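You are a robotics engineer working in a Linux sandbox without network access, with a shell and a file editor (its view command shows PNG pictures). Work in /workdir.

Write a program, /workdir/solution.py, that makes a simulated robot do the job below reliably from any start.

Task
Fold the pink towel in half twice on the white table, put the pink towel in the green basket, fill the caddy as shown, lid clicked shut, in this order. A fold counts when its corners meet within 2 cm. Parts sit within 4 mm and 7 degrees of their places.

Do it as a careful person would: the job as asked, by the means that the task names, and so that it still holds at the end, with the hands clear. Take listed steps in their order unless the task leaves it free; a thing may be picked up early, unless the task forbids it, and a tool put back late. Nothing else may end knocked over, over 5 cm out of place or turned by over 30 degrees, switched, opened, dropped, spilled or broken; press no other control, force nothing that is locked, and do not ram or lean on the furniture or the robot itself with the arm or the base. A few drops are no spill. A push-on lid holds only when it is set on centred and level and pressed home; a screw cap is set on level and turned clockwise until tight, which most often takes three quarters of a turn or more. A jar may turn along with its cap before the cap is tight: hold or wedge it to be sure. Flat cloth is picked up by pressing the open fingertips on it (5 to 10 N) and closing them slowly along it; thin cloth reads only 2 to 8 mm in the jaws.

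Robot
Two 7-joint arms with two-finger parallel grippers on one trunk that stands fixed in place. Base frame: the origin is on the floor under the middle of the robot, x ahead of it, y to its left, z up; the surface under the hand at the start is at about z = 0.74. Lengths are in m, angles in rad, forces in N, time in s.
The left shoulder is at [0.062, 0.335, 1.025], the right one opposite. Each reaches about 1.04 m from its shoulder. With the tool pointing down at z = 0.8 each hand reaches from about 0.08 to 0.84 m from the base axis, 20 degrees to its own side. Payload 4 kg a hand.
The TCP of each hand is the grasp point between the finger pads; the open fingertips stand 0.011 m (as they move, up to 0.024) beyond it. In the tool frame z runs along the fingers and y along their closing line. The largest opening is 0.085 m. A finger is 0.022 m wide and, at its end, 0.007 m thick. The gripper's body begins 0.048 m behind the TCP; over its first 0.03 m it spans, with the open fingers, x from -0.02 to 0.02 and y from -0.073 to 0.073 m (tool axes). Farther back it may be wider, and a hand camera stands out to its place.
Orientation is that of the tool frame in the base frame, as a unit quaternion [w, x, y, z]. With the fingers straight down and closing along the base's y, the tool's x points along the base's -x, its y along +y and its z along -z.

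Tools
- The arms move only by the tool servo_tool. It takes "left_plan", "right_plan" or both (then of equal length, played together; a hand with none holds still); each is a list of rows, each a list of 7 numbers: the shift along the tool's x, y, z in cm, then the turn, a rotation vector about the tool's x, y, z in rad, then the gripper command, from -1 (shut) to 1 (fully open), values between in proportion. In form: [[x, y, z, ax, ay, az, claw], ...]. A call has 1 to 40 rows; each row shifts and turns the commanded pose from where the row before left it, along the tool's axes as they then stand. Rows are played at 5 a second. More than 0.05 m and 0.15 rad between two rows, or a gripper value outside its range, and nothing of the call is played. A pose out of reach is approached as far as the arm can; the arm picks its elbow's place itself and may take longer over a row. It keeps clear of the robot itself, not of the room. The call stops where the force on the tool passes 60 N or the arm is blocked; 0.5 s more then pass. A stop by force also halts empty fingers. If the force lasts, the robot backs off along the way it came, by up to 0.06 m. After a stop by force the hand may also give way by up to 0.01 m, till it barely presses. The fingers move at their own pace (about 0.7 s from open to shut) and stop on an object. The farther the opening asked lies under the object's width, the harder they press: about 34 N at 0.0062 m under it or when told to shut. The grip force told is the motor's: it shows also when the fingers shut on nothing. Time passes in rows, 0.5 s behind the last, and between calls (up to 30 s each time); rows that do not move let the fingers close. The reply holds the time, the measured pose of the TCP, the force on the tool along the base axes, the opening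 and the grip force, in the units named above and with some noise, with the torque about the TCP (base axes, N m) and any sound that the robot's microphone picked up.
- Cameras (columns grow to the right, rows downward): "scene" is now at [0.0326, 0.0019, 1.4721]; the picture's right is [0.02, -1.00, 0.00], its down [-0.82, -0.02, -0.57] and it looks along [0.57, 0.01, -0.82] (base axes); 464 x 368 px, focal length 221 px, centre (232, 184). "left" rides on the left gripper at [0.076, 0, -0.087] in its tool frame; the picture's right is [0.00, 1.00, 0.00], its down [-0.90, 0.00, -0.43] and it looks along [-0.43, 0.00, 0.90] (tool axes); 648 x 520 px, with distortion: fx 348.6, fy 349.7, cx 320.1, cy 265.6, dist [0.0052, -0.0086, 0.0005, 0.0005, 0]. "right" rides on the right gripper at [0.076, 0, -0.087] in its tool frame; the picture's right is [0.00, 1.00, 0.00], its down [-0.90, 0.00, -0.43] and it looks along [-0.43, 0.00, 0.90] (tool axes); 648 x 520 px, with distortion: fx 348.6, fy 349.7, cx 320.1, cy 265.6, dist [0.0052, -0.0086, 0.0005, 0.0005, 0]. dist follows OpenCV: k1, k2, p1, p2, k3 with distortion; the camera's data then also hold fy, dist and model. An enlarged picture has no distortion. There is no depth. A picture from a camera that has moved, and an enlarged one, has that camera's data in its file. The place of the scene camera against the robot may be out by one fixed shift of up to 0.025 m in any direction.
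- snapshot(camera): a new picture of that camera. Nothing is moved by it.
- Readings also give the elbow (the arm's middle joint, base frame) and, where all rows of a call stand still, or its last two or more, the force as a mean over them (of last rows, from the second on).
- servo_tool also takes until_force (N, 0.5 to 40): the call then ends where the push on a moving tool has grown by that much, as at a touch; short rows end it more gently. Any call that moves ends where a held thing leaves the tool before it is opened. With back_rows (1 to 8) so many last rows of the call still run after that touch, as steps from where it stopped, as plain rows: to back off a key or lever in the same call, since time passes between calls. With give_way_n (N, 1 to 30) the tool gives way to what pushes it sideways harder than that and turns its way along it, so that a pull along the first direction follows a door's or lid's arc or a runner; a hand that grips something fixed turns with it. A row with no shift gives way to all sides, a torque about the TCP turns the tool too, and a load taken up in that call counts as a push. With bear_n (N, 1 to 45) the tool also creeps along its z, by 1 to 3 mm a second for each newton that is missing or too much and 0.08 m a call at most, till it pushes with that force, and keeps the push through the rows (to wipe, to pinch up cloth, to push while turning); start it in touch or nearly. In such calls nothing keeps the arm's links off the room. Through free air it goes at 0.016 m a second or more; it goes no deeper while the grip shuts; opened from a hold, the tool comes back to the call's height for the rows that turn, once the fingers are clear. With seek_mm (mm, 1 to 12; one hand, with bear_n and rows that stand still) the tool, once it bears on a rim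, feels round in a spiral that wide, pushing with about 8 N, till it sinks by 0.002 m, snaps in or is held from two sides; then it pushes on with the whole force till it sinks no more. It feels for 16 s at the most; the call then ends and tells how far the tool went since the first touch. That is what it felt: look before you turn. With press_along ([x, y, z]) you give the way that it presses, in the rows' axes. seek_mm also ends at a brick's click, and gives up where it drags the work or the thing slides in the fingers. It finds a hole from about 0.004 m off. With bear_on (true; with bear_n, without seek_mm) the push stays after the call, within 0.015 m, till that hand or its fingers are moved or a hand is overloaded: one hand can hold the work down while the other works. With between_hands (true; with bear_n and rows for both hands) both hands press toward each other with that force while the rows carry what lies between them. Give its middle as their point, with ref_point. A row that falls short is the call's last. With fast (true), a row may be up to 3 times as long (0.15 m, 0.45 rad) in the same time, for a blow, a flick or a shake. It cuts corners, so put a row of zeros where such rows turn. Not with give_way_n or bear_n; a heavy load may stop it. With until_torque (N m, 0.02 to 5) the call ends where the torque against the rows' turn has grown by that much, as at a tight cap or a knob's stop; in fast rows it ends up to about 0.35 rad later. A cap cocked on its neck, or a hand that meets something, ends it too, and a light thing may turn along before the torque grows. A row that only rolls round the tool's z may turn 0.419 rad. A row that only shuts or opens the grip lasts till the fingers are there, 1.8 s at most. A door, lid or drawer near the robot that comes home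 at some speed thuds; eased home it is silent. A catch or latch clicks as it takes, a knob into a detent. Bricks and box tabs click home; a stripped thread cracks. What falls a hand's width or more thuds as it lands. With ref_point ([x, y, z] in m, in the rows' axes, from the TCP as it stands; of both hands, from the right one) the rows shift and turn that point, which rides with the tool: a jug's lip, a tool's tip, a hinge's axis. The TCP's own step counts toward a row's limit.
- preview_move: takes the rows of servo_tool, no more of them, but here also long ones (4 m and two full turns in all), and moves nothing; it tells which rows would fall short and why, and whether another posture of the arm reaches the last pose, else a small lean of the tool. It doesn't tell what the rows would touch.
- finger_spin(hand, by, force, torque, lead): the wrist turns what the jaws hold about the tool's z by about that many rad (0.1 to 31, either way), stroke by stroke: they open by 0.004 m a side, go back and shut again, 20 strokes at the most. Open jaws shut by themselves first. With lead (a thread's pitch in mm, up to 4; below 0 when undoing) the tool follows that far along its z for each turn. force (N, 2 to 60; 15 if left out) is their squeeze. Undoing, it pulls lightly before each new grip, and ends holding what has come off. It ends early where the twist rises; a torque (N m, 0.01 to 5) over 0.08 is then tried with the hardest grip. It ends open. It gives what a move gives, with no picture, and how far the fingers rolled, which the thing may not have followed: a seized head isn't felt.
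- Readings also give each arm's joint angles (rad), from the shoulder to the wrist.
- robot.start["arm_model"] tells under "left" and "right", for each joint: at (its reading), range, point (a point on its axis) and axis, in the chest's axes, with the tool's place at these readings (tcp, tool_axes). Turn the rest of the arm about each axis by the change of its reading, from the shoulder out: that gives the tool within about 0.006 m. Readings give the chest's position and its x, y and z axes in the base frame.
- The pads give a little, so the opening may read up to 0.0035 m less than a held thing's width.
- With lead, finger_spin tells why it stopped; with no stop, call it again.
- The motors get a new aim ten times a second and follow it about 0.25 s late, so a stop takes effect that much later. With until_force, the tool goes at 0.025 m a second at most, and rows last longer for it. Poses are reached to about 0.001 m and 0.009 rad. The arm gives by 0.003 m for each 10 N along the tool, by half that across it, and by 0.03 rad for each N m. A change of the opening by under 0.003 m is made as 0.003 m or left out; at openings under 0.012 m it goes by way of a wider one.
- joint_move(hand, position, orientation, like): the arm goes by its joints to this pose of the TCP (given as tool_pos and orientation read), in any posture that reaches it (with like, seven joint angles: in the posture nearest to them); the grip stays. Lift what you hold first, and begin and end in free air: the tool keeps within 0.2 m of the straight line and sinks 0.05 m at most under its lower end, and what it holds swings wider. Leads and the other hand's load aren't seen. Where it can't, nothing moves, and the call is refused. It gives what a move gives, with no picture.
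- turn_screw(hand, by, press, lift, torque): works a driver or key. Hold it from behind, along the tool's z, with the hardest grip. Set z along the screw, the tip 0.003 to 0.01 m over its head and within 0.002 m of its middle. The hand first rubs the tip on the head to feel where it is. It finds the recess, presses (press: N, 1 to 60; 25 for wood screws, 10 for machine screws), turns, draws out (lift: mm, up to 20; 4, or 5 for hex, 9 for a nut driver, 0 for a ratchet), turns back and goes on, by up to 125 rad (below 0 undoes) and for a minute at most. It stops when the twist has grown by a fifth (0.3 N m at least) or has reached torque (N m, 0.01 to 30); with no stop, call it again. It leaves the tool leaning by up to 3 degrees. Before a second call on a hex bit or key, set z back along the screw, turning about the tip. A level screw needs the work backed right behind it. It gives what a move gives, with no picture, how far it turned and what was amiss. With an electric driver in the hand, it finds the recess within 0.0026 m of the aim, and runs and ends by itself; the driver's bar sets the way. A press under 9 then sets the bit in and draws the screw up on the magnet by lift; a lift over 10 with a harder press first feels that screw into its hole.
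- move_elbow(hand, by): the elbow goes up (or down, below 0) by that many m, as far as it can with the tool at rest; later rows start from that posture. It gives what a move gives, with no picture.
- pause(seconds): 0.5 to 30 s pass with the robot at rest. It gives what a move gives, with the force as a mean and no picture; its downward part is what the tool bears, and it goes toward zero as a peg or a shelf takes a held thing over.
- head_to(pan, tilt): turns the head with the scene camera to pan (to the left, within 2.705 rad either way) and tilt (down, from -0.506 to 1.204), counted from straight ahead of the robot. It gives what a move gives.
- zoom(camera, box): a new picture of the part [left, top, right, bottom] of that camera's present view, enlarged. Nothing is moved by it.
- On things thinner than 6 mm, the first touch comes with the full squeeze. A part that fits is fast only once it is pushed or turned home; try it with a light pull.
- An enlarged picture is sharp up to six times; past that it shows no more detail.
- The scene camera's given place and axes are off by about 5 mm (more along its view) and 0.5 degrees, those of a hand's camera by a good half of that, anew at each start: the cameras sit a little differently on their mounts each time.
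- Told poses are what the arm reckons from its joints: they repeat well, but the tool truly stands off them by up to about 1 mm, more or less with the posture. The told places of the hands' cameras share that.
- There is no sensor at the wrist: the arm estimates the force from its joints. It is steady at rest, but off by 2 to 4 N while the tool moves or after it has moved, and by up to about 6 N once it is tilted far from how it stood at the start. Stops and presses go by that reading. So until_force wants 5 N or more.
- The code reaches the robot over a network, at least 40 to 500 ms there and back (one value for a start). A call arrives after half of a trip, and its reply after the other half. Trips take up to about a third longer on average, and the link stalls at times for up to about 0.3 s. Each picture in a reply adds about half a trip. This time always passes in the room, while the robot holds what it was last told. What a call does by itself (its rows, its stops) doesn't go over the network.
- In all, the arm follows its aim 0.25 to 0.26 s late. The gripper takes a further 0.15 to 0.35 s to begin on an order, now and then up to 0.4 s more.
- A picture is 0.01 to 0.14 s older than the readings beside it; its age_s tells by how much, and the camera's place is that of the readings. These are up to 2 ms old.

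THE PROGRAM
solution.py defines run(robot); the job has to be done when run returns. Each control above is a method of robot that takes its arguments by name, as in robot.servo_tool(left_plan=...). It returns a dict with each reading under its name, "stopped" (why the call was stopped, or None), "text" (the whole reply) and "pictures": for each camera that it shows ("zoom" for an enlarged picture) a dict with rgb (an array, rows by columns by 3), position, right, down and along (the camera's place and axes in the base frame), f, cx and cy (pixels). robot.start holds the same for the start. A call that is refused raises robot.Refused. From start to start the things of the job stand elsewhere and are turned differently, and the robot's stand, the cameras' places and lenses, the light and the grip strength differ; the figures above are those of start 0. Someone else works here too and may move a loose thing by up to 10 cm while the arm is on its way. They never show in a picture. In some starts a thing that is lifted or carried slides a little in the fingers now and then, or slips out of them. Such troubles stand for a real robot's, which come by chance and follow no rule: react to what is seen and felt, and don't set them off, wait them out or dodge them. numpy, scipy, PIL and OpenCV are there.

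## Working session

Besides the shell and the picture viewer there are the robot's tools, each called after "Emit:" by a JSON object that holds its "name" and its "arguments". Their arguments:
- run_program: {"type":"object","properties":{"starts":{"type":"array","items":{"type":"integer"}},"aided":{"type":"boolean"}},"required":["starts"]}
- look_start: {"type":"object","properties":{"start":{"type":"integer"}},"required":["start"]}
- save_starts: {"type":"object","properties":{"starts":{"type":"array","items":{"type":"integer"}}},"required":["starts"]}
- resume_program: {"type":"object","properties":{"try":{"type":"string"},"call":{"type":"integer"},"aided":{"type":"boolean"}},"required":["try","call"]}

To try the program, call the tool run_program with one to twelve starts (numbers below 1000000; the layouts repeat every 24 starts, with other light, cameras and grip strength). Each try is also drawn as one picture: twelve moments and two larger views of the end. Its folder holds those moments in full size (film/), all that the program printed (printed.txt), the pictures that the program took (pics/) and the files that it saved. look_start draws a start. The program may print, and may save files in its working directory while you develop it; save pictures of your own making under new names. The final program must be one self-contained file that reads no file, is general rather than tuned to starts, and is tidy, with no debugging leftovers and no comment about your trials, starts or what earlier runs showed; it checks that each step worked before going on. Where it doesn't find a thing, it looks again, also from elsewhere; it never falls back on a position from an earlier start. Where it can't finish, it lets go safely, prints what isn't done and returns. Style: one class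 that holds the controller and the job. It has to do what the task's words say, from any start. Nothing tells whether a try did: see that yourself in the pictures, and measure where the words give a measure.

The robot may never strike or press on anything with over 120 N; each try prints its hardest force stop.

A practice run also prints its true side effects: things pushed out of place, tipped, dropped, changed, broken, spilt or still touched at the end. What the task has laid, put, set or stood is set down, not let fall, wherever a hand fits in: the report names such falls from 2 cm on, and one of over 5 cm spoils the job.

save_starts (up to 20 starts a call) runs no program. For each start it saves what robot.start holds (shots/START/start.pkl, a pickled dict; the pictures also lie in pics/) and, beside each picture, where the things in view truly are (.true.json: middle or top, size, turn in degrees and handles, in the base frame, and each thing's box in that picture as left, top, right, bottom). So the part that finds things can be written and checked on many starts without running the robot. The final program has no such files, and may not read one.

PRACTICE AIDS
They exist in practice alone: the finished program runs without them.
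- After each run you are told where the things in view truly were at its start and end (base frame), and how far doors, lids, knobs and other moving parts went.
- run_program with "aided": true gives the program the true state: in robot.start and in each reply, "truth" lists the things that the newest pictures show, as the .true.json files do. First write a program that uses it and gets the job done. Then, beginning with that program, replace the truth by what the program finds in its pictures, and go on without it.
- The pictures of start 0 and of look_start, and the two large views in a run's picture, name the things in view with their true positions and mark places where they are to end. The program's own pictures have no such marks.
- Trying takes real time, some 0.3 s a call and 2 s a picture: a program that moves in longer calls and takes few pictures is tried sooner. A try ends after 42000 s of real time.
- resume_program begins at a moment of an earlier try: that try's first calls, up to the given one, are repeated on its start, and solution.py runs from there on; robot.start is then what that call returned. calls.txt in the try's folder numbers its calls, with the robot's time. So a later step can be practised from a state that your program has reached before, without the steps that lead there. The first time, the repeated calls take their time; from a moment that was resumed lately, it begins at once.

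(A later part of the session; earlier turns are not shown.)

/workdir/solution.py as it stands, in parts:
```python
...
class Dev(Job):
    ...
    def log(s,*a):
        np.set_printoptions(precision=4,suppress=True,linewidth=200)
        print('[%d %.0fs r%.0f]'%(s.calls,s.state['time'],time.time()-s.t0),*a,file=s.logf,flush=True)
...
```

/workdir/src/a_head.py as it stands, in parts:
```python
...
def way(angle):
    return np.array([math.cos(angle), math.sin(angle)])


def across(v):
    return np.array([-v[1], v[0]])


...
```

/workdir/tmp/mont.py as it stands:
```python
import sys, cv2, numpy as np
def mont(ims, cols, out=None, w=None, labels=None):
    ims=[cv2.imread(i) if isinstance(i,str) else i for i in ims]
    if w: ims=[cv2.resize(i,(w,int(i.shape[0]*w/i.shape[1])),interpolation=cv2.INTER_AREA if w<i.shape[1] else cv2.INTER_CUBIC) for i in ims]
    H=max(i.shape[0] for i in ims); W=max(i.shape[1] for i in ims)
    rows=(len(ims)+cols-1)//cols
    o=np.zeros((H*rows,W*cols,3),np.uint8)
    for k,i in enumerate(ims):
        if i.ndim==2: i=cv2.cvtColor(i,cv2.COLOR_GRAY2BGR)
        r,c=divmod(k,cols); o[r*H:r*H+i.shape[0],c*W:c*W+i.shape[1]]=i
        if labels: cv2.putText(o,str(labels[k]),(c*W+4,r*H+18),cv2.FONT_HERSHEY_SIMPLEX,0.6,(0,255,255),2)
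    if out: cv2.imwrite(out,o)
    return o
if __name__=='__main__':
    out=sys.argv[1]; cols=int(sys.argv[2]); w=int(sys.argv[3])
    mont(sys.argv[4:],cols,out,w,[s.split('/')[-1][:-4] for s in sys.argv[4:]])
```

```bash
cd /workdir; cat dev/cl.py dev/cl2.py dev/e6.py dev/e9.py
```

```text
def tipz(w): return 0.011+(math.sqrt(0.05714**2-(w/2-0.0049)**2)-0.04304)*0.92
class C(Dev):
    def setup(s):
        s.swing('left',np.array([0.38,0.25,1.08]),tool_axes(0)); s.swing('right',np.array([0.4,-0.3,1.08]),tool_axes(0)); s.geo()
    def geo(s):
        s.pic('all','scene')
        s.tr=np.array(s.T('grey toiletries tray')['centre']); s.bk=np.array(s.T('green basket')['centre'])
        s.xe=min((0.23,0.28,0.33,0.38),key=lambda x:abs(x+0.137-s.bk[0])); s.ym=(s.bk[1]-0.13+s.tr[1]+0.14)/2+0.015
    def corners(s,tag,z=0.76,half=0.3):
        s.last=s.szoom(tag,[s.xe+0.18,s.ym,z],half); t=s.T('pink towel'); C=np.array(t['own_corners']); s.log(tag,C.tolist(),'open',t['lies_open'],'top',t['top_z']); return C
    def caddy(s):
        s.move('right',np.array([0.45,s.ym-0.1,1.02]))
        for k in range(2):
            s.pic('cad','right'); c=s.T('wash caddy'); cp=np.array(c['centre']); cy=math.radians(c['yaw'])
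            az=heading(cp-s.shoulder['right']); y=min((cy,cy+math.pi),key=lambda a:abs(wrap(a-az)))
            for l in np.arange(0,0.6,0.05):
                R=tool_axes(y,l*way(y)*np.sign(way(y)@way(az)))
                if s.spare_reach('right',at(cp,0.88),R)>0: break
            s.move('right',at(cp,0.86),R)
        s.move('right',at(cp,0.759),step=0.03); s.move('right',opening=0,rest=2); s.show('caddy','right')
        s.follow({'right':[(at(cp,0.85),R,None),(at(cp-[0.12,0.03,0],1.0),R,None),(np.array([0.45,s.tr[1]-0.33,1.0]),R,None),(np.array([0.45,s.tr[1]-0.33,0.79]),R,None),(np.array([0.45,s.tr[1]-0.33,0.759]),R,None)]})
        s.move('right',opening=0.085); s.shift('right',0.27*UP)
    def pinch(s,G,w,extra=0.,rows=4):
        z=0.7425+extra
        s.follow({h:[(at(p,0.79),R,w)] for h,(p,R) in G.items()})
        low={h:0.011*abs(R[2,0])+(s_-tipz(w))*0 for h,(p,R) in G.items() for s_ in [0]}
        def tcp(h,w): p,R=G[h]; return at(p,z+low[h])-tipz(w)*R[:,2]
        s.follow({h:[(tcp(h,w),R,w)] for h,(p,R) in G.items()},step=0.01); s.show('pressed',*G)
        P={h:s.pose(h)[0] for h in G}
        s.follow({h:[(P[h]+tcp(h,w*f)-tcp(h,w)+[0,0,0.0001*i],None,w*f) for i,f in enumerate(np.linspace(1,0,rows+1)[1:],1)] for h in G},rest=2); s.show('closed',*G)
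    def release(s,*H,w=0.04,up=0.08):
        s.follow({h:[(s.pose(h)[0]+0.002*UP,None,w)] for h in H},rest=2); s.show('opened',*H)
        s.follow({h:[(s.pose(h)[0]+up*UP,None,None)] for h in H},step=0.025)
    def park(s):
        s.follow({h:[(at(s.pose(h)[0],1.0),s.lean_to_reach(h,at(s.pose(h)[0],1.0),yaw_and_lean(s.pose(h)[1])[0],yaw_and_lean(s.pose(h)[1])[1]),None),(np.array([0.36,np.clip(s.ym+0.3*SIDE[h],-1,0.35),1.05]),tool_axes(0),None)] for h in HANDS},step=0.048)
    def over(s,tag,h='right'):
        p=np.array([s.xe+0.13,s.ym-0.03,1.02]); s.move(h,p,s.lean_to_reach(h,p,0,(0.35,0)),0.085,step=0.048); s.pic(tag,h); s.move(h,np.array([0.36,np.clip(s.ym+0.3*SIDE[h],-1,0.35),1.05]),tool_axes(0),step=0.048)
    def near_yaw(s,h,p,yaw,bias=0):
        az=heading(at(p,0)-s.shoulder[h]); return min((yaw,yaw+math.pi),key=lambda a:abs(wrap(a-az-bias)))
    def stretch(s,maxd):
        a,b=s.pose('left')[0],s.pose('right')[0]; e=unit(a-b); m=(a+b)/2
        s.follow({h:[(m+SIDE[h]*e*maxd/2,None,None)] for h in HANDS},step=0.005,until_force=5); s.show('taut')
        a,b=s.pose('left')[0],s.pose('right')[0]; d=np.linalg.norm(a-b); s.log('span',d); return d
    def run2(s,L,**k): return s.follow({h:[q[h] for q in L] for h in HANDS},**k)
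    def pair(s,c,a,half,z,rel,lean=(0,0)):
        o={}
        for h in HANDS:
            p=at(np.asarray(c)+SIDE[h]*half*way(a),z); o[h]=(p,s.lean_to_reach(h,p,a+rel[h],lean),None)
        return o
TABLE=0.74
class D(C):
    def resume(s,xe,ym,bk): s.xe,s.ym,s.bk=xe,ym,np.array(bk); s.robot.start['pictures']={'scene':s.call('snapshot',camera='scene')['pictures']['scene']}
    def tcp(s,tips,R,w): return tips-tipz(w)*R[:,2]
    def nip(s,G,w,z=TABLE-0.002):
        """G: hand -> (xy of fingertip centre, axes)"""
        T=lambda h,w,dz=0: s.tcp(at(G[h][0],z+dz+0.011*abs(G[h][1][2,0])),G[h][1],w)
        s.follow({h:[(T(h,w,0.03),G[h][1],w)] for h in G})
        s.follow({h:[(T(h,w),G[h][1],w)] for h in G},step=0.012); s.show('pressed',*G)
        P={h:s.pose(h)[0]-T(h,w) for h in G}; ws=list(np.arange(w-0.008,0.011,-0.008))+[0.]
        s.follow({h:[(P[h]+T(h,x,-0.00005*i),None,x) for i,x in enumerate(ws,1)] for h in G},rest=3); s.show('closed',*G)
    def scoop(s,G,t,w):
        """G: hand -> (xy of inner fingertip, inward, axes)"""
        def pose(h,x,dz=0):
            p,n,R0=G[h]; tau=min(math.asin(min(t/max(x,1e-3),1)),0.3); R=turn(tau*np.array([n[1],-n[0],0]))@R0
            c=at(p,TABLE+t+dz+0.011*abs(R0[2,0]))-x/2*at(n*math.cos(tau),math.sin(tau)); return s.tcp(c,R,x),R
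        s.follow({h:[(*pose(h,w,0.03),w)] for h in G})
        s.follow({h:[(*pose(h,w),w)] for h in G},step=0.012); s.show('pressed',*G)
        ws=list(np.arange(w,0.011,-0.004)); cmd=ws[2:]+[0.,0.]
        P={h:s.pose(h)[0]-pose(h,w)[0] for h in G}
        s.follow({h:[(pose(h,x,0.0001*(i+1))[0]+P[h],pose(h,x)[1],c) for i,(x,c) in enumerate(zip(ws,cmd))] for h in G},rest=3); s.show('closed',*G)
    def rigid(s,c0,a0):
        """poses of both hands as a function of the held edge's centre, normal heading and fingertip height"""
        S={h:s.pose(h) for h in HANDS}
        def P(c,a,dz):
            Q=turn([0,0,a-a0]); return {h:(at(c,dz)+Q@(S[h][0]-at(c0,0)),Q@S[h][1],None) for h in HANDS}
        return P
def spread(K): return max(np.linalg.norm(p-q) for p in K for q in K)
def edge_grip(s,L,Rr,inward,style):
    e=unit(L-Rr); G={}
    for h,c in (('left',L),('right',Rr)):
        o=SIDE[h]*e; b=unit(inward-o)
        if style==0: p=c+0.012*b; yaw=heading(unit(o+inward))
        if style==1: p=c-0.010*o+0.005*inward; yaw=heading(o)
        if style==2: p=c-0.010*o+0.018*inward; yaw=heading(o)
        if style==3: p=c+0.012*b; yaw=heading(b)
        G[h]=(p,tool_axes(yaw))
    return G
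def lay_fold(s,G,V,fold=True):
    xe,ym=s.xe,s.ym
    a0=heading(G['left'][0]-G['right'][0]); m=(G['left'][0]+G['right'][0])/2; half=np.linalg.norm(G['left'][0]-G['right'][0])/2
    rel={h:wrap(yaw_and_lean(G[h][1])[0]-a0) for h in HANDS}; a=math.pi/2; am=a0+wrap(a-a0)/2
    c=np.array([xe+0.14,ym])
    s.run2([s.pair(m,a0,half,0.84,rel),s.pair((m+c)/2,am,half,0.97,rel),s.pair(c,a,half,1.09,rel)])
    D=s.stretch(0.24); half=D/2-0.005; s.corners('hang',0.9,0.35)
    P=lambda x,z:s.pair([xe+x,ym],a,half,z,rel)
    s.run2([P(-0.01,1.10),P(0.01,1.08),P(0.30,0.86)],step=0.035); K=s.corners('laid'); s.pic('laidL','left'); s.show('laid')
    free=sorted(K,key=lambda k:k[0])[:2]; free=sorted(free,key=lambda k:-k[1]); a=heading(free[0]-free[1]); fm=(free[0]+free[1])[:2]/2; f=way(a-math.pi/2)
    P=lambda x,z:s.pair(fm+x*f,a,half,z,rel)
    ins=[0.012,0.012,0.022,0.012][V%4]
    s.run2([P(0.16,0.875),P(0.08,0.84),P(ins+0.015,0.79),P(ins,0.775)],step=0.03); s.show('folded'); s.pic('foldL','left'); s.corners('held')
    s.release('left','right'); s.pic('relL','left'); s.park(); K=s.corners('fold1'); s.over('o1')
    s.log('ERR1',K[3]-K[0],K[2]-K[1]); return K
def fold2(s,K,V):
    K=K[:,:2]; order=np.argsort(K[:,1]); Rr=K[order[:2]].mean(0); L=K[order[2:]].mean(0); e=unit(L-Rr); f=-across(e)
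    two=V<5; ins=[0.008,0.02][V%2]
    if two:
        G={'right':(Rr+0.012*f+ins*e,tool_axes(heading(-f),0.3*f)),'left':(Rr+0.135*f+ins*e,tool_axes(heading(f),-0.15*f))}
        s.follow({'left':[(at(G['left'][0]+0.04*f,0.95),G['left'][1],0.045)]}); s.follow({'right':[(at(G['right'][0]-0.05*f,0.95),G['right'][1],0.045)]})
    else:
        G={'right':(Rr+0.07*f+ins*e,tool_axes(heading(f)))}; s.follow({'right':[(at(G['right'][0],0.95),G['right'][1],0.045)]})
    s.pinch(G,0.045,0.002); s.corners('pin2')
    W=np.linalg.norm(L-Rr)-ins-0.016
    def P(t,z): return [(at(p+t*e,z)-0.024*R[:,2],R,None) for h,(p,R) in G.items()]
    path=[P(0.03,0.79),P(0.08,0.83),P(W/2+0.01,0.845),P(W-0.055,0.82),P(W-0.012,0.775),P(W,0.758)]
    s.follow({h:[q[i] for q in path] for i,h in enumerate(G)},step=0.03); s.show('folded2',*G); s.corners('held2')
    s.release(*G,w=0.045); s.park(); K=s.corners('fold2'); s.over('o2'); s.log('ERR2',max(np.linalg.norm(p-q) for p in K for q in K))
    return K[:,:2].mean(0),e,f
def basket(s,c,e,f,V):
    h='left'; b=s.bk[:2]; spine=V%2; w=0.06
    if spine: p=c+0.07*f-0.105*e+0.012*e; sg=1
    else: p=c+0.055*f-0.012*e; sg=-1
    R=tool_axes(heading(f)); s.follow({h:[(at(p,0.95),R,w)]}); s.pinch({h:(p,R)},w,0.005); s.pic('pin3',h)
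    d=sg*e; q=b-0.05*d
    s.follow({h:[(at(p+0.03*d,0.82),R,None),(at(p+0.05*d,0.93),R,None),(at(b+0.09*d,0.93),R,None)]},step=0.035); s.corners('carry',0.8,0.45)
    s.follow({h:[(at(b+0.085*d,0.885),R,None),(at(b-0.03*d,0.80),R,None),(at(q,0.78),R,None)]},step=0.025); s.show('inb',h)
    s.release(h,w=0.05); s.pic('rel3',h); s.park(); s.szoom('basket',s.bk,0.2); K=np.array(s.T('pink towel')['own_corners']); s.log('ERR3',K.tolist(),max(np.linalg.norm(p-q) for p in K for q in K))
def run(robot):
    s=C(robot); N=int(os.getcwd().split('start')[-1]); s.setup(); xe,ym=s.xe,s.ym
    if N%24==19:
        V=N//24-3; s.log('variant',V)
        s.caddy(); s.park(); K=s.corners('start')
        G=edge_grip(s,K[3][:2],K[2][:2],across(unit((K[3]-K[2])[:2])),0 if V<8 else 3) 
        e=unit((K[3]-K[2])[:2]); G=edge_grip(s,K[3][:2],K[2][:2],across(e),V%4)
        s.follow({'left':[(at(G['left'][0],0.95),G['left'][1],0.04)]}); s.follow({'right':[(at(G['right'][0],0.95),G['right'][1],0.04)]})
        s.pinch(G,0.04); s.pic('pinL','left'); s.pic('pinR','right')
        K=lay_fold(s,G,V); c,e,f=fold2(s,K,V); basket(s,c,e,f,V//2)
        return
    K=s.corners('start'); mid=np.array(s.T('pink towel')['centre'])
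    d=unit((mid-K[2])[:2]); p=K[2][:2]+0.018*d; yaw=s.near_yaw('left',p,heading(d)+math.pi/2); R=tool_axes(yaw)
    s.move('right',np.array([0.36,min(-0.3,ym-0.45),1.1]))
    s.follow({'left':[(at(p,1.0),R,0.04)]}); s.pinch({'left':(p,R)},0.04,(K[2][2]-0.744)); 
    hp=np.array([xe+0.1,min(ym+0.22,0.5),1.22])
    s.follow({'left':[(at(p+0.04*d,0.9),R,None),(at(mid,1.1),s.lean_to_reach('left',at(mid,1.1),yaw),None),(hp,s.lean_to_reach('left',hp,yaw,(0.2,0)),None)]}); s.show('hang','left')
    s.caddy(); s.move('right',np.array([0.36,ym-0.35,1.1]))
    A=np.array([xe+0.15,ym-0.10]); B=np.array([xe+0.15,ym+0.24]); L=lambda p:(p,s.lean_to_reach('left',p,yaw),None)
    s.follow({'left':[L(at(A,1.19))]},rest=2); s.corners('hang2',0.9,0.35)
    s.follow({'left':[L(at(A+[0,0.02],1.16)),L(at(B,0.95))]}); K=s.corners('kite')
    q=np.array([xe+0.15,ym-0.08,1.0]); s.move('right',q,s.lean_to_reach('right',q,1.57,(0,0.2)),0.06); s.pic('tip','right')
    d=unit(B-K[0][:2]); p=K[0][:2]+0.02*d; R=tool_axes(heading(d))
    s.move('right',at(p,0.9),R); s.pinch({'right':(p,R)},0.06); s.pic('tip2','right')
    a=math.pi/2; rel={'left':yaw-a,'right':0.}; c=np.array([xe+0.12,ym+0.04])
    s.run2([s.pair(c,a,0.16,0.9,rel),s.pair(c,a,0.17,1.02,rel)]); D=s.stretch(0.42); s.corners('diag',0.9,0.35)
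    P=lambda x,z:s.pair([xe+x,ym+0.04],a,D/2-0.008,z,rel)
    s.run2([P(0.0,0.99),P(0.02,0.96),P(0.26,0.80),P(0.275,0.785)],step=0.035); s.corners('diaglaid')
    s.release('left','right'); s.park(); K=s.corners('diagflat'); s.over('o0')
    L_,R_=(K[3],K[2]) if K[3][1]>K[2][1] else (K[2],K[3])
    cands=[(K[0],K[1]),(K[2],K[3])]; L_,R_=min(cands,key=lambda c:abs((c[0][1]+c[1][1])/2-ym+0.03))
    if L_[1]<R_[1]: L_,R_=R_,L_
    e=unit((L_-R_)[:2]); inw=across(e)*np.sign(across(e)@(K.mean(0)-L_)[:2]); G=edge_grip(s,L_[:2],R_[:2],inw,0)
    s.follow({h:[(at(G[h][0],0.95),G[h][1],0.04)] for h in HANDS}); s.pinch(G,0.04); lay_fold(s,G,0)
def run(robot):
    s=D(robot); V=variant(); s.log('variant',V); s.resume(0.38,0.02,[0.515,0.326,0.76]); xe,ym=s.xe,s.ym
    K=s.corners('fold1')[:,:2]; order=np.argsort(K[:,1]); Rr=K[order[:2]].mean(0); L=K[order[2:]].mean(0); n=unit(L-Rr); f=-across(n)
    Rr=Rr-0.006*f-0.004*n
    Cn={'left':Rr,'right':Rr+0.165*f}; B={'left':unit(n+f),'right':unit(n-f)}
    G={h:(Cn[h]+0.027*B[h],tool_axes(heading(B[h]),0.3*B[h])) for h in HANDS}
    for h in ('right','left'): s.swing(h,at(G[h][0]-0.035*B[h],0.9),G[h][1])
    s.nip(G,0.068)
    s.pic('pinL','left'); s.pic('pinR','right')
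    c0=Rr+0.0825*f; a0=heading(n); P=s.rigid(c0,a0); X=lambda x,dz:P([xe+x,ym],0,dz)
    s.run2([P(c0+0.02*n,a0,0.06),P(c0+0.09*n,a0*0.7,0.18),X(0.07,0.28)],step=0.035); s.show('hang'); s.corners('hang',0.85)
    s.run2([X(0.02,0.27),X(0.035,0.24),X(0.24,0.08)],step=0.03); K=s.corners('laid')
    free=K[np.argsort(K[:,0])[:2],:2].mean(0); c=free+[-0.003,-0.0825]; s.log('free',free,c)
    X=lambda x,dz:P(c+[x,0],0,dz)
    s.run2([X(0.13,0.095),X(0.06,0.075),X(0.02,0.045),X(0.008,0.02)],step=0.025); s.show('folded'); s.corners('held'); s.pic('foldL','left')
    s.release('left','right',w=0.05); s.pic('relL','left'); s.pic('relR','right')
    s.follow({'right':[(s.pose('right')[0]+[0,-0.05,0.1],None,None)]}); s.swing('right',np.array([0.36,-0.3,1.05]),tool_axes(0))
    K=s.corners('fold2',half=0.2); s.log('ERR2',spread(K),spread(K[:,:2]))
    h='left'; b0=unit([1,-1]); p=K[:,:2].mean(0)+0.028*b0; R=tool_axes(heading(b0),0.3*b0)
    s.nip({h:(p,R)},0.082); s.pic('pin3',h)
    b1=way(0.8); R1=tool_axes(0.8,0.3*b1); b=s.bk[:2]; T=lambda xy,z,R:(s.tcp(at(xy,z),R,0),R,None)
    s.follow({h:[T(p+0.02*b0,0.80,R),T(p+0.07*b0,0.97,R),T(b+[0,-0.12],0.98,tool_axes(0.3,0.3*way(0.3)))]},step=0.035); s.show('mid',h); s.corners('carry',0.8,0.45)
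    s.follow({h:[T(b+0.11*b1,0.96,R1)]},step=0.035); s.show('top',h)
    s.follow({h:[T(b+0.10*b1,0.93,R1),T(b-0.045*b1,0.80,R1),T(b-0.07*b1,0.755,R1)]},step=0.025); s.show('inb',h)
    s.release(h,w=0.05); s.pic('rel3',h); s.move(h,at(b-[0.1,0.2],1.02)); s.pic('end',h); s.szoom('basket',s.bk,0.2); K=np.array(s.T('pink towel')['own_corners']); s.log('ERR3',K.tolist(),spread(K),spread(K[:,:2]))
```

View /workdir/start0/pics/000_scene.png

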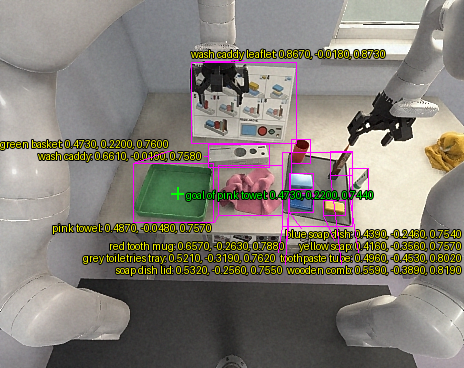

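```bash
cd /workdir; ls shots/0 shots/0/pics runs/005_start21 runs/005_start21/* | head -120; cat shots/0/pics/000_scene.true.json | head -c 6000; nproc; free -g
```

```text
runs/005_start21/calls.txt
runs/005_start21/film.png
runs/005_start21/log.pkl
runs/005_start21/printed.txt
runs/005_start21/solution.py

runs/005_start21:
calls.txt
film
film.png
log.pkl
pics
printed.txt
solution.py

runs/005_start21/film:
00_0s.png
01_5s.png
02_13s.png
03_13s.png
04_20s.png
05_26s.png
06_34s.png
07_40s.png
08_46s.png
09_46s.png
10_47s.png
11_47s.png

runs/005_start21/pics:
000_left.json
000_left.png
000_right.json
000_right.png
000_scene.json
000_scene.png
004_right.json
004_right.png
005_zoom.json
005_zoom.png
006_zoom.json
006_zoom.png
008_right.json
008_right.png
011_right.json
011_right.png
013_right.json
013_right.png
016_right.json
016_right.png
021_right.json
021_right.png
032_right.json
032_right.png
033_scene.json
033_scene.png

shots/0:
pics
start.pkl

shots/0/pics:
000_left.json
000_left.png
000_left.true.json
000_right.json
000_right.png
000_right.true.json
000_scene.json
000_scene.png
000_scene.true.json
{"time_s": 0.0, "things": [{"name": "pink towel", "centre": [0.487, -0.048, 0.757], "corners": [[0.418, 0.044, 0.744], [0.443, -0.177, 0.743], [0.621, -0.115, 0.744], [0.47, 0.061, 0.743]], "top_z": 0.801, "own_corners": [[0.515, -0.036, 0.743], [0.418, 0.044, 0.744], [0.443, -0.177, 0.743], [0.621, -0.115, 0.744]], "lies_open": 0.42, "box": [218, 165, 282, 215]}, {"name": "white table", "top": [0.73, -0.31, 0.74], "size": [1.58, 0.8], "yaw": -90.0}, {"name": "green basket", "top": [0.473, 0.22, 0.744], "size": [0.244, 0.214], "yaw": -94.0}, {"name": "wash caddy", "centre": [0.661, -0.01, 0.758], "size": [0.248, 0.078, 0.036], "yaw": -83.0, "tilt": 0, "foot_top_z": [0.74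, 0.776], "box": [208, 144, 269, 167]}, {"name": "blue soap dish", "centre": [0.439, -0.246, 0.754], "size": [0.085, 0.056, 0.02], "yaw": -102.0, "tilt": 0, "foot_top_z": [0.744, 0.763], "box": [289, 193, 313, 212]}, {"name": "yellow soap", "centre": [0.416, -0.356, 0.757], "size": [0.068, 0.04, 0.027], "yaw": -102.0, "tilt": 0, "foot_top_z": [0.744, 0.771], "box": [323, 200, 345, 215]}, {"name": "red tooth mug", "centre": [0.657, -0.263, 0.788], "size": [0.057, 0.057, 0.088], "yaw": 134.0, "tilt": 0, "foot_top_z": [0.744, 0.832], "box": [291, 139, 310, 163]}, {"name": "toothpaste tube", "centre": [0.496, -0.453, 0.802], "size": [0.045, 0.03, 0.124], "yaw": -17.0, "tilt": 0, "foot_top_z": [0.74, 0.864], "box": [349, 168, 368, 195]}, {"name": "wooden comb", "centre": [0.559, -0.389, 0.819], "size": [0.028, 0.006, 0.15], "yaw": -102.0, "tilt": 1, "foot_top_z": [0.744, 0.894], "box": [330, 151, 352, 175]}, {"name": "orange toothbrush", "centre": [0.61, -0.415, 0.833], "size": [0.013, 0.018, 0.178], "yaw": -102.0, "tilt": 0, "foot_top_z": [0.744, 0.922]}, {"name": "soap dish lid", "centre": [0.532, -0.256, 0.755], "size": [0.085, 0.056, 0.023], "yaw": -96.0, "tilt": 0, "foot_top_z": [0.744, 0.767], "box": [289, 173, 313, 189]}, {"name": "grey toiletries tray", "centre": [0.521, -0.319, 0.762], "size": [0.24, 0.3, 0.044], "yaw": -102.0, "tilt": 0, "foot_top_z": [0.74, 0.784], "box": [282, 152, 352, 226]}, {"name": "green basket", "centre": [0.473, 0.22, 0.76], "size": [0.25, 0.22, 0.04], "yaw": -94.0, "tilt": 0, "foot_top_z": [0.74, 0.78], "box": [133, 163, 213, 222]}, {"name": "wash caddy leaflet", "centre": [0.867, -0.018, 0.873], "size": [0.42, 0.193, 0.265], "yaw": -95.0, "tilt": 0, "foot_top_z": [0.74, 1.005], "box": [191, 62, 296, 143]}]}2
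               total        used        free      shared  buff/cache   available
Mem:               3           0           3           0           0           3
Swap:              0           0           0
```

```bash
cd /workdir; python3 tmp/mont.py tmp/m.png 3 648 runs/005_start21/pics/00[458]_*.png runs/005_start21/pics/006_zoom.png runs/005_start21/pics/01[136]_right.png runs/005_start21/pics/021_right.png runs/005_start21/pics/032_right.png
```

```text
(no output)
```

View /workdir/tmp/m.png

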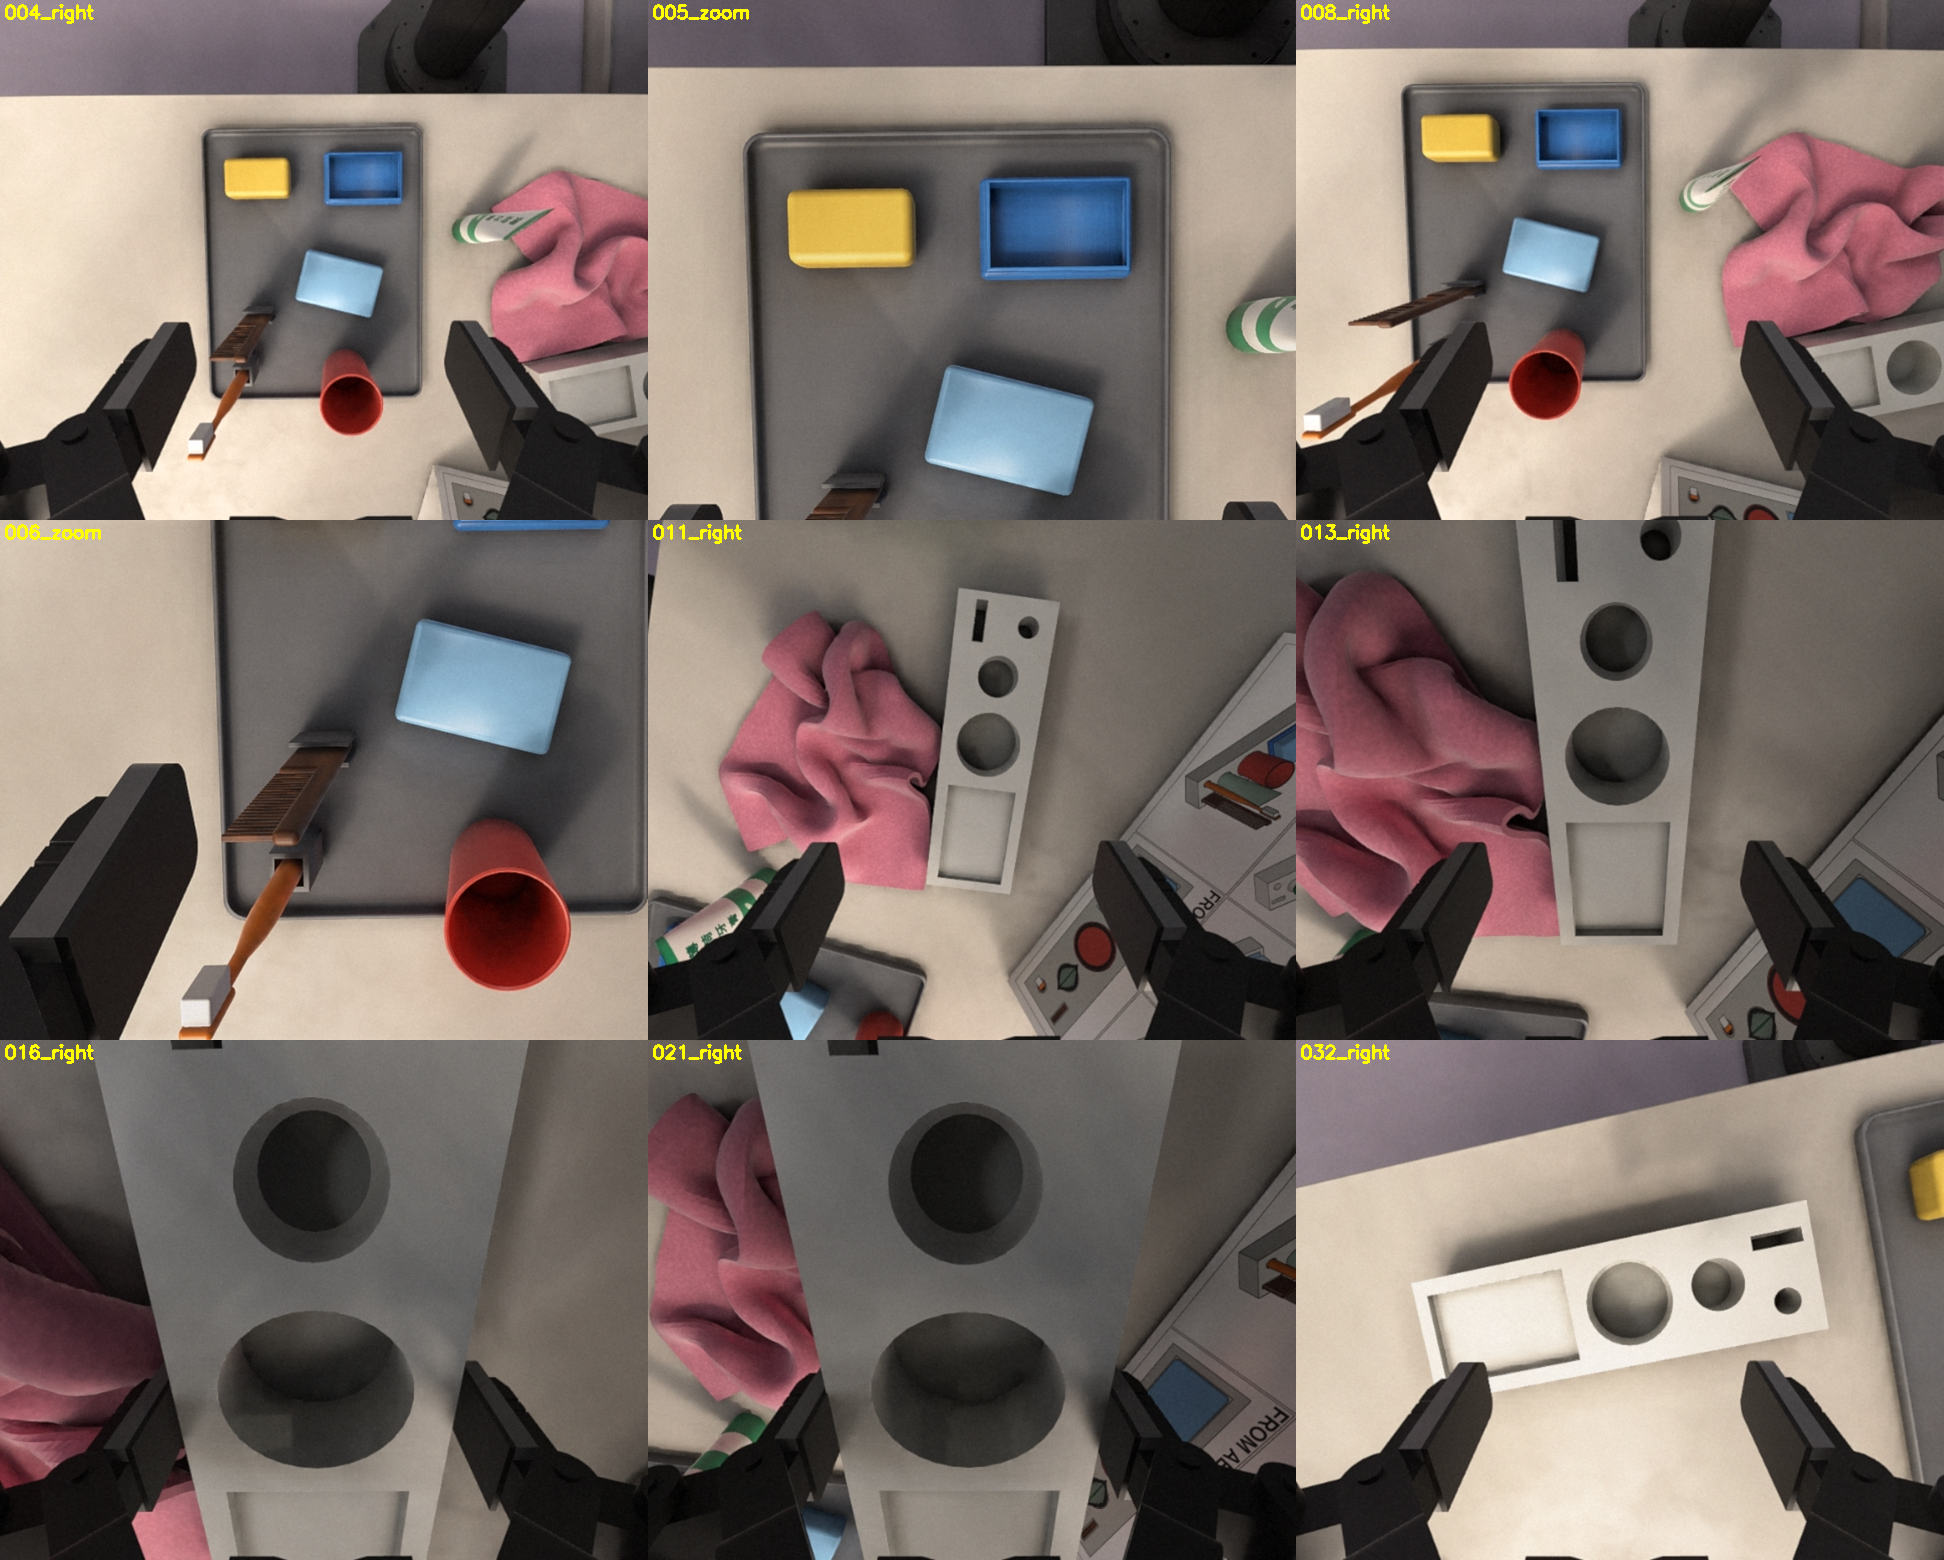

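```bash
cd /workdir; cat runs/005_start21/pics/013_right.json; echo; cat runs/005_start21/pics/005_zoom.json; echo; python3 - <<'E'
import pickle
L=pickle.load(open('runs/005_start21/log.pkl','rb'))
print(type(L),len(L))
for k in (L if isinstance(L,dict) else range(len(L))):
    print(k, str(L[k])[:300])
E
tail -50 runs/005_start21/solution.py | head -60
```

```text
{"position": [0.6725, 0.0887, 0.9464], "right": [0.9817, 0.1906, -0.004], "down": [0.1742, -0.8884, 0.4248], "along": [0.0773, -0.4178, -0.9052], "f": 348.6, "cx": 320.1, "cy": 265.6, "fy": 349.7, "dist": [0.0052, -0.0086, 0.0005, 0.0005, 0], "model": "radial", "age_s": 0.023}
{"position": [0.5336, -0.3467, 1.1399], "right": [-0.0011, 1.0, 0.0027], "down": [0.9981, 0.0009, 0.0623], "along": [0.0623, 0.0027, -0.9981], "f": 672.6, "cx": 324.4, "cy": 395.8, "age_s": 0.04}
<class 'list'> 9
0 ('right', {'position': array([ 0.5336, -0.3467,  1.1399]), 'right': array([-0.0011,  1.    ,  0.0027]), 'down': array([9.981e-01, 9.000e-04, 6.230e-02]), 'along': array([ 0.0623,  0.0027, -0.9981]), 'f': 348.6, 'cx': 320.1, 'cy': 265.6, 'fy': 349.7, 'dist': array([ 0.0052, -0.0086,  0.0005,  0.0005,
1 ('right', {'position': array([ 0.5336, -0.3467,  1.1399]), 'right': array([-0.0011,  1.    ,  0.0027]), 'down': array([9.981e-01, 9.000e-04, 6.230e-02]), 'along': array([ 0.0623,  0.0027, -0.9981]), 'f': 672.6, 'cx': 324.4, 'cy': 395.8, 'age_s': 0.04, 'rgb': array([[[112, 103, 110],
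        [106,  9
2 ('right', {'position': array([ 0.5336, -0.3467,  1.1398]), 'right': array([-0.0011,  1.    ,  0.0028]), 'down': array([9.981e-01, 9.000e-04, 6.210e-02]), 'along': array([ 0.0621,  0.0028, -0.9981]), 'f': 698.8, 'cx': 444.8, 'cy': 131.1, 'age_s': 0.032, 'rgb': array([[[218, 202, 181],
        [213, 1
3 ('right', {'position': array([ 0.568 , -0.2629,  1.1066]), 'right': array([-0.0054,  1.    ,  0.0028]), 'down': array([0.9984, 0.0053, 0.0556]), 'along': array([ 0.0555,  0.0031, -0.9984]), 'f': 348.6, 'cx': 320.1, 'cy': 265.6, 'fy': 349.7, 'dist': array([ 0.0052, -0.0086,  0.0005,  0.0005,  0.    ]
4 ('right', {'position': array([0.6589, 0.052 , 1.0704]), 'right': array([ 0.9462,  0.3235, -0.0048]), 'down': array([ 0.316 , -0.9213,  0.2268]), 'along': array([ 0.069 , -0.2161, -0.9739]), 'f': 348.6, 'cx': 320.1, 'cy': 265.6, 'fy': 349.7, 'dist': array([ 0.0052, -0.0086,  0.0005,  0.0005,  0.    ]
5 ('right', {'position': array([0.6725, 0.0887, 0.9464]), 'right': array([ 0.9817,  0.1906, -0.004 ]), 'down': array([ 0.1742, -0.8884,  0.4248]), 'along': array([ 0.0773, -0.4178, -0.9052]), 'f': 348.6, 'cx': 320.1, 'cy': 265.6, 'fy': 349.7, 'dist': array([ 0.0052, -0.0086,  0.0005,  0.0005,  0.    ]
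6 ('right', {'position': array([0.6741, 0.0888, 0.8549]), 'right': array([ 0.9817,  0.1904, -0.004 ]), 'down': array([ 0.174 , -0.8885,  0.4246]), 'along': array([ 0.0773, -0.4176, -0.9053]), 'f': 348.6, 'cx': 320.1, 'cy': 265.6, 'fy': 349.7, 'dist': array([ 0.0052, -0.0086,  0.0005,  0.0005,  0.    ]
7 ('right', {'position': array([0.6702, 0.0879, 0.9867]), 'right': array([0.9813, 0.1922, 0.0041]), 'down': array([ 0.1719, -0.8869,  0.4287]), 'along': array([ 0.086 , -0.42  , -0.9035]), 'f': 348.6, 'cx': 320.1, 'cy': 265.6, 'fy': 349.7, 'dist': array([ 0.0052, -0.0086,  0.0005,  0.0005,  0.    ]), 
8 ('right', {'position': array([ 0.4898, -0.6395,  0.9951]), 'right': array([ 0.1893,  0.9809, -0.0438]), 'down': array([ 0.9809, -0.1869,  0.0537]), 'along': array([ 0.0445, -0.0531, -0.9976]), 'f': 348.6, 'cx': 320.1, 'cy': 265.6, 'fy': 349.7, 'dist': array([ 0.0052, -0.0086,  0.0005,  0.0005,  0.  
                p,R,g,w=seg[h]; p0,R0,g0=cur[h]
                for j in range(m):
                    Rj=R0@Rot.from_rotvec(w*j/m).as_matrix()
                    rows[h].append([*(Rj.T@(p-p0)/m*100),*(w/m),g0+(g-g0)*(j+1)/m])
                cur[h]=(p,R,g)
        N=len(next(iter(rows.values())))
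        for a in range(0,N,40):
            r=s.call('servo_tool',**{h+'_plan':[[float(v) for v in q] for q in rows[h][a:a+40]] for h in rows},**k)
            for h in rows: s.grip[h]=rows[h][min(a+40,N)-1][6]
            if r['stopped']: print('STOPPED',r['stopped']); break
        return r
    def go(s,h,p=None,R=None,g=None,**k): return s.path({h:[(p,R,g)]},**k)
    def go2(s,l,r,**k): return s.path({'left':[l],'right':[r]},**k)
    def show(s,tag,h):
        r=s.r; print(tag,h,'t',r['time'],'real %.0f'%(time.time()-s.t0),r[h+'_tool_pos'],r[h+'_orientation'],'F',r[h+'_force'],'open',r[h+'_opening'],r[h+'_gripper_force'],{k:v for k,v in r.items() if 'sound' in k})
    def snap(s,c): return s.call('snapshot',camera=c)['pictures'][c]
    def zoom(s,c,box): return s.call('zoom',camera=c,box=[float(b) for b in box])['pictures']['zoom']
    def T(s,name):
        for t in s.r['truth']:
            if t['name']==name and ('centre' in t or 'table' in name): return t
CAM=np.array([0.076,0,-0.087])
def look_from(s,h,target,dist,yaw,pitch=0.44):
    R=down(yaw,pitch); along=R@np.array([-0.43,0,0.903])
    s.go(h,np.array(target)-dist*along-R@CAM,R)
def run(robot):
    import pickle
    s=Base(robot); print('clock',time.time())
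    c=s.T('wash caddy'); cp=np.array(c['centre']); cy=math.radians(c['yaw'])
    tr=np.array(s.T('grey toiletries tray')['centre'])
    s.go('left',[0.40,0.45,1.05])
    log=[]
    def shot(h,z=None):
        p=s.snap(h) if z is None else s.zoom(h,z)
        log.append((h,p,s.pose(h),s.r['truth']))
    look_from(s,'right',[tr[0],tr[1],0.74],0.40,0); shot('right'); shot('right',[160,60,480,330]); shot('right',[100,200,420,460])
    look_from(s,'right',[cp[0],cp[1],0.776],0.22,0); shot('right')
    y=(cy+math.pi/2)%math.pi-math.pi/2
    look_from(s,'right',[cp[0],cp[1],0.776],0.30,y,0.2); shot('right')
    s.go('right',[cp[0],cp[1],0.86],down(y)); shot('right')
    r=s.go('right',[cp[0],cp[1],0.768],step=0.01,until_force=12); s.show('low','right'); shot('right')
    s.go('right',g=-1); s.show('shut','right')
    s.go('right',[cp[0],cp[1],0.95]); s.call('pause',seconds=0.6); s.show('up','right'); print(s.r['right_mean force']); shot('right')
    s.go('right',[0.5,tr[1],1.05],down(-1.57 if y<0 else 1.57))
    s.go('right',[0.5,tr[1]-0.3,1.05])
    s.go('right',[0.5,tr[1]-0.3,0.79])
    s.go('right',[0.5,tr[1]-0.3,0.76],step=0.005,until_force=6); s.show('down','right')
    s.go('right',g=1); s.go('right',[0.5,tr[1]-0.3,0.9])
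    look_from(s,'right',[0.5,tr[1]-0.3,0.776],0.22,0); shot('right')
    s.snap('scene')
    pickle.dump(log,open('log.pkl','wb')); print('clock',time.time())
```

```bash
cd /workdir; cat > src/b_view.py <<'E'
def camera_axes(picture):
    return np.array([picture["right"], picture["down"], picture["along"]], float)


def lens(picture):
    matrix = np.array([[picture["f"], 0, picture["cx"]], [0, picture.get("fy", picture["f"]), picture["cy"]], [0, 0, 1]])
    return matrix, np.array(picture.get("dist", [0.0] * 5), float)


def project(picture, points):
    """Pixels of points of the base frame; what lies behind the camera falls far outside the picture."""
    local = (np.asarray(points, float) - picture["position"]) @ camera_axes(picture).T
    matrix, (k1, k2, p1, p2, k3) = lens(picture)
    x, y = (np.clip(local[..., i] / np.maximum(local[..., 2], 1e-4), -2, 2) for i in (0, 1))
    r2 = x * x + y * y
    radial = 1 + r2 * (k1 + r2 * (k2 + r2 * k3))
    x, y = (x * radial + 2 * p1 * x * y + p2 * (r2 + 2 * x * x), y * radial + p1 * (r2 + 2 * y * y) + 2 * p2 * x * y)
    pixels = np.stack([x * matrix[0, 0] + matrix[0, 2], y * matrix[1, 1] + matrix[1, 2]], -1)
    pixels[(local[..., 2] < 0.01) | (r2 > 3)] = -1e4
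    return pixels


def rays(picture, pixels):
    flat = cv2.undistortPoints(np.asarray(pixels, float).reshape(-1, 1, 2), *lens(picture)).reshape(-1, 2)
    return np.column_stack([flat, np.ones(len(flat))]) @ camera_axes(picture)


def on_plane(picture, pixels, z):
    lines = rays(picture, pixels)
    return picture["position"] + lines * ((z - picture["position"][2]) / np.minimum(lines[:, 2], -1e-3))[:, None]


def sample(image, pixels, outside=0):
    """The image's values at pixels (rows by columns by 2)."""
    pixels = np.asarray(pixels, np.float32)
    return cv2.remap(image, pixels[..., 0], pixels[..., 1], cv2.INTER_LINEAR, borderValue=(outside,) * 3)


E
cat > tmp/lib.py <<'E'
import sys,glob,pickle,json
sys.path.insert(0,'/workdir/tmp')
src=''.join(open(f).read() for f in sorted(glob.glob('/workdir/src/[a-y]_*.py')))
exec(compile(src,'src','exec'))
np.set_printoptions(precision=4,suppress=True,linewidth=200)
def load(n):
    n=n.rsplit('.',1)[0] if n.endswith(('.png','.pkl')) else n
    c,truth,poses,cam=pickle.load(open(n+'.pkl','rb')); c=dict(c); c['rgb']=np.ascontiguousarray(cv2.imread(n+'.png')[:,:,::-1]); return c,truth,poses,cam
def TT(truth,name):
    for t in truth or []:
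        if t['name']==name and ('centre' in t or 'table' in name): return t
def save(n,rgb): cv2.imwrite(n,np.ascontiguousarray(rgb[:,:,::-1]) if rgb.ndim==3 else rgb)
def mont(ims,cols,w=None):
    ims=[np.dstack([i]*3) if i.ndim==2 else i for i in ims]
    if w: ims=[cv2.resize(i,(w,int(i.shape[0]*w/i.shape[1])),interpolation=cv2.INTER_AREA) for i in ims]
    H=max(i.shape[0] for i in ims); W=max(i.shape[1] for i in ims); rows=-(-len(ims)//cols); o=np.zeros((rows*H,cols*W,3),np.uint8)
    for k,i in enumerate(ims): o[k//cols*H:k//cols*H+i.shape[0],k%cols*W:k%cols*W+i.shape[1]]=i
    return o
def label(im,t,y=14,c=(255,255,0)):
    im=np.ascontiguousarray(im); cv2.putText(im,str(t),(3,y),0,0.5,c,1,cv2.LINE_AA); return im
E
cat > tmp/t1.py <<'E'
from lib import *
L=pickle.load(open('/workdir/runs/005_start21/log.pkl','rb'))
ims=[]
for i in (4,5,8):
    _,p,pose,truth=L[i]; c=TT(truth,'wash caddy'); print(c)
    a=math.radians(c['yaw']); u,v=np.meshgrid(np.arange(-0.135,0.135,0.0002),np.arange(0.05,-0.05,-0.0002))
    P=np.array(c['centre'][:2])+u[...,None]*way(a)+v[...,None]*across(way(a))
    im=sample(p['rgb'],project(p,np.dstack([P,np.full(u.shape,0.776)])))
    im=np.clip(im*1.5 if i<8 else im,0,255).astype(np.uint8)
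    for x in np.arange(-0.13,0.131,0.01): cv2.line(im,(int((x+0.135)/0.0002),0),(int((x+0.135)/0.0002),12),(255,0,0),1)
    ims.append(im)
save('/workdir/tmp/m.png',mont(ims,1))
E
cd tmp; python3 t1.py
```

```text
{'name': 'wash caddy', 'centre': [0.687, 0.014, 0.758], 'size': [0.248, 0.078, 0.036], 'yaw': 101.0, 'tilt': 0, 'foot_top_z': [0.74, 0.776]}
{'name': 'wash caddy', 'centre': [0.687, 0.014, 0.758], 'size': [0.248, 0.078, 0.036], 'yaw': 101.0, 'tilt': 0, 'foot_top_z': [0.74, 0.776]}
{'name': 'wash caddy', 'centre': [0.5, -0.652, 0.758], 'size': [0.248, 0.078, 0.036], 'yaw': 90.0, 'tilt': 0, 'foot_top_z': [0.74, 0.776]}
```

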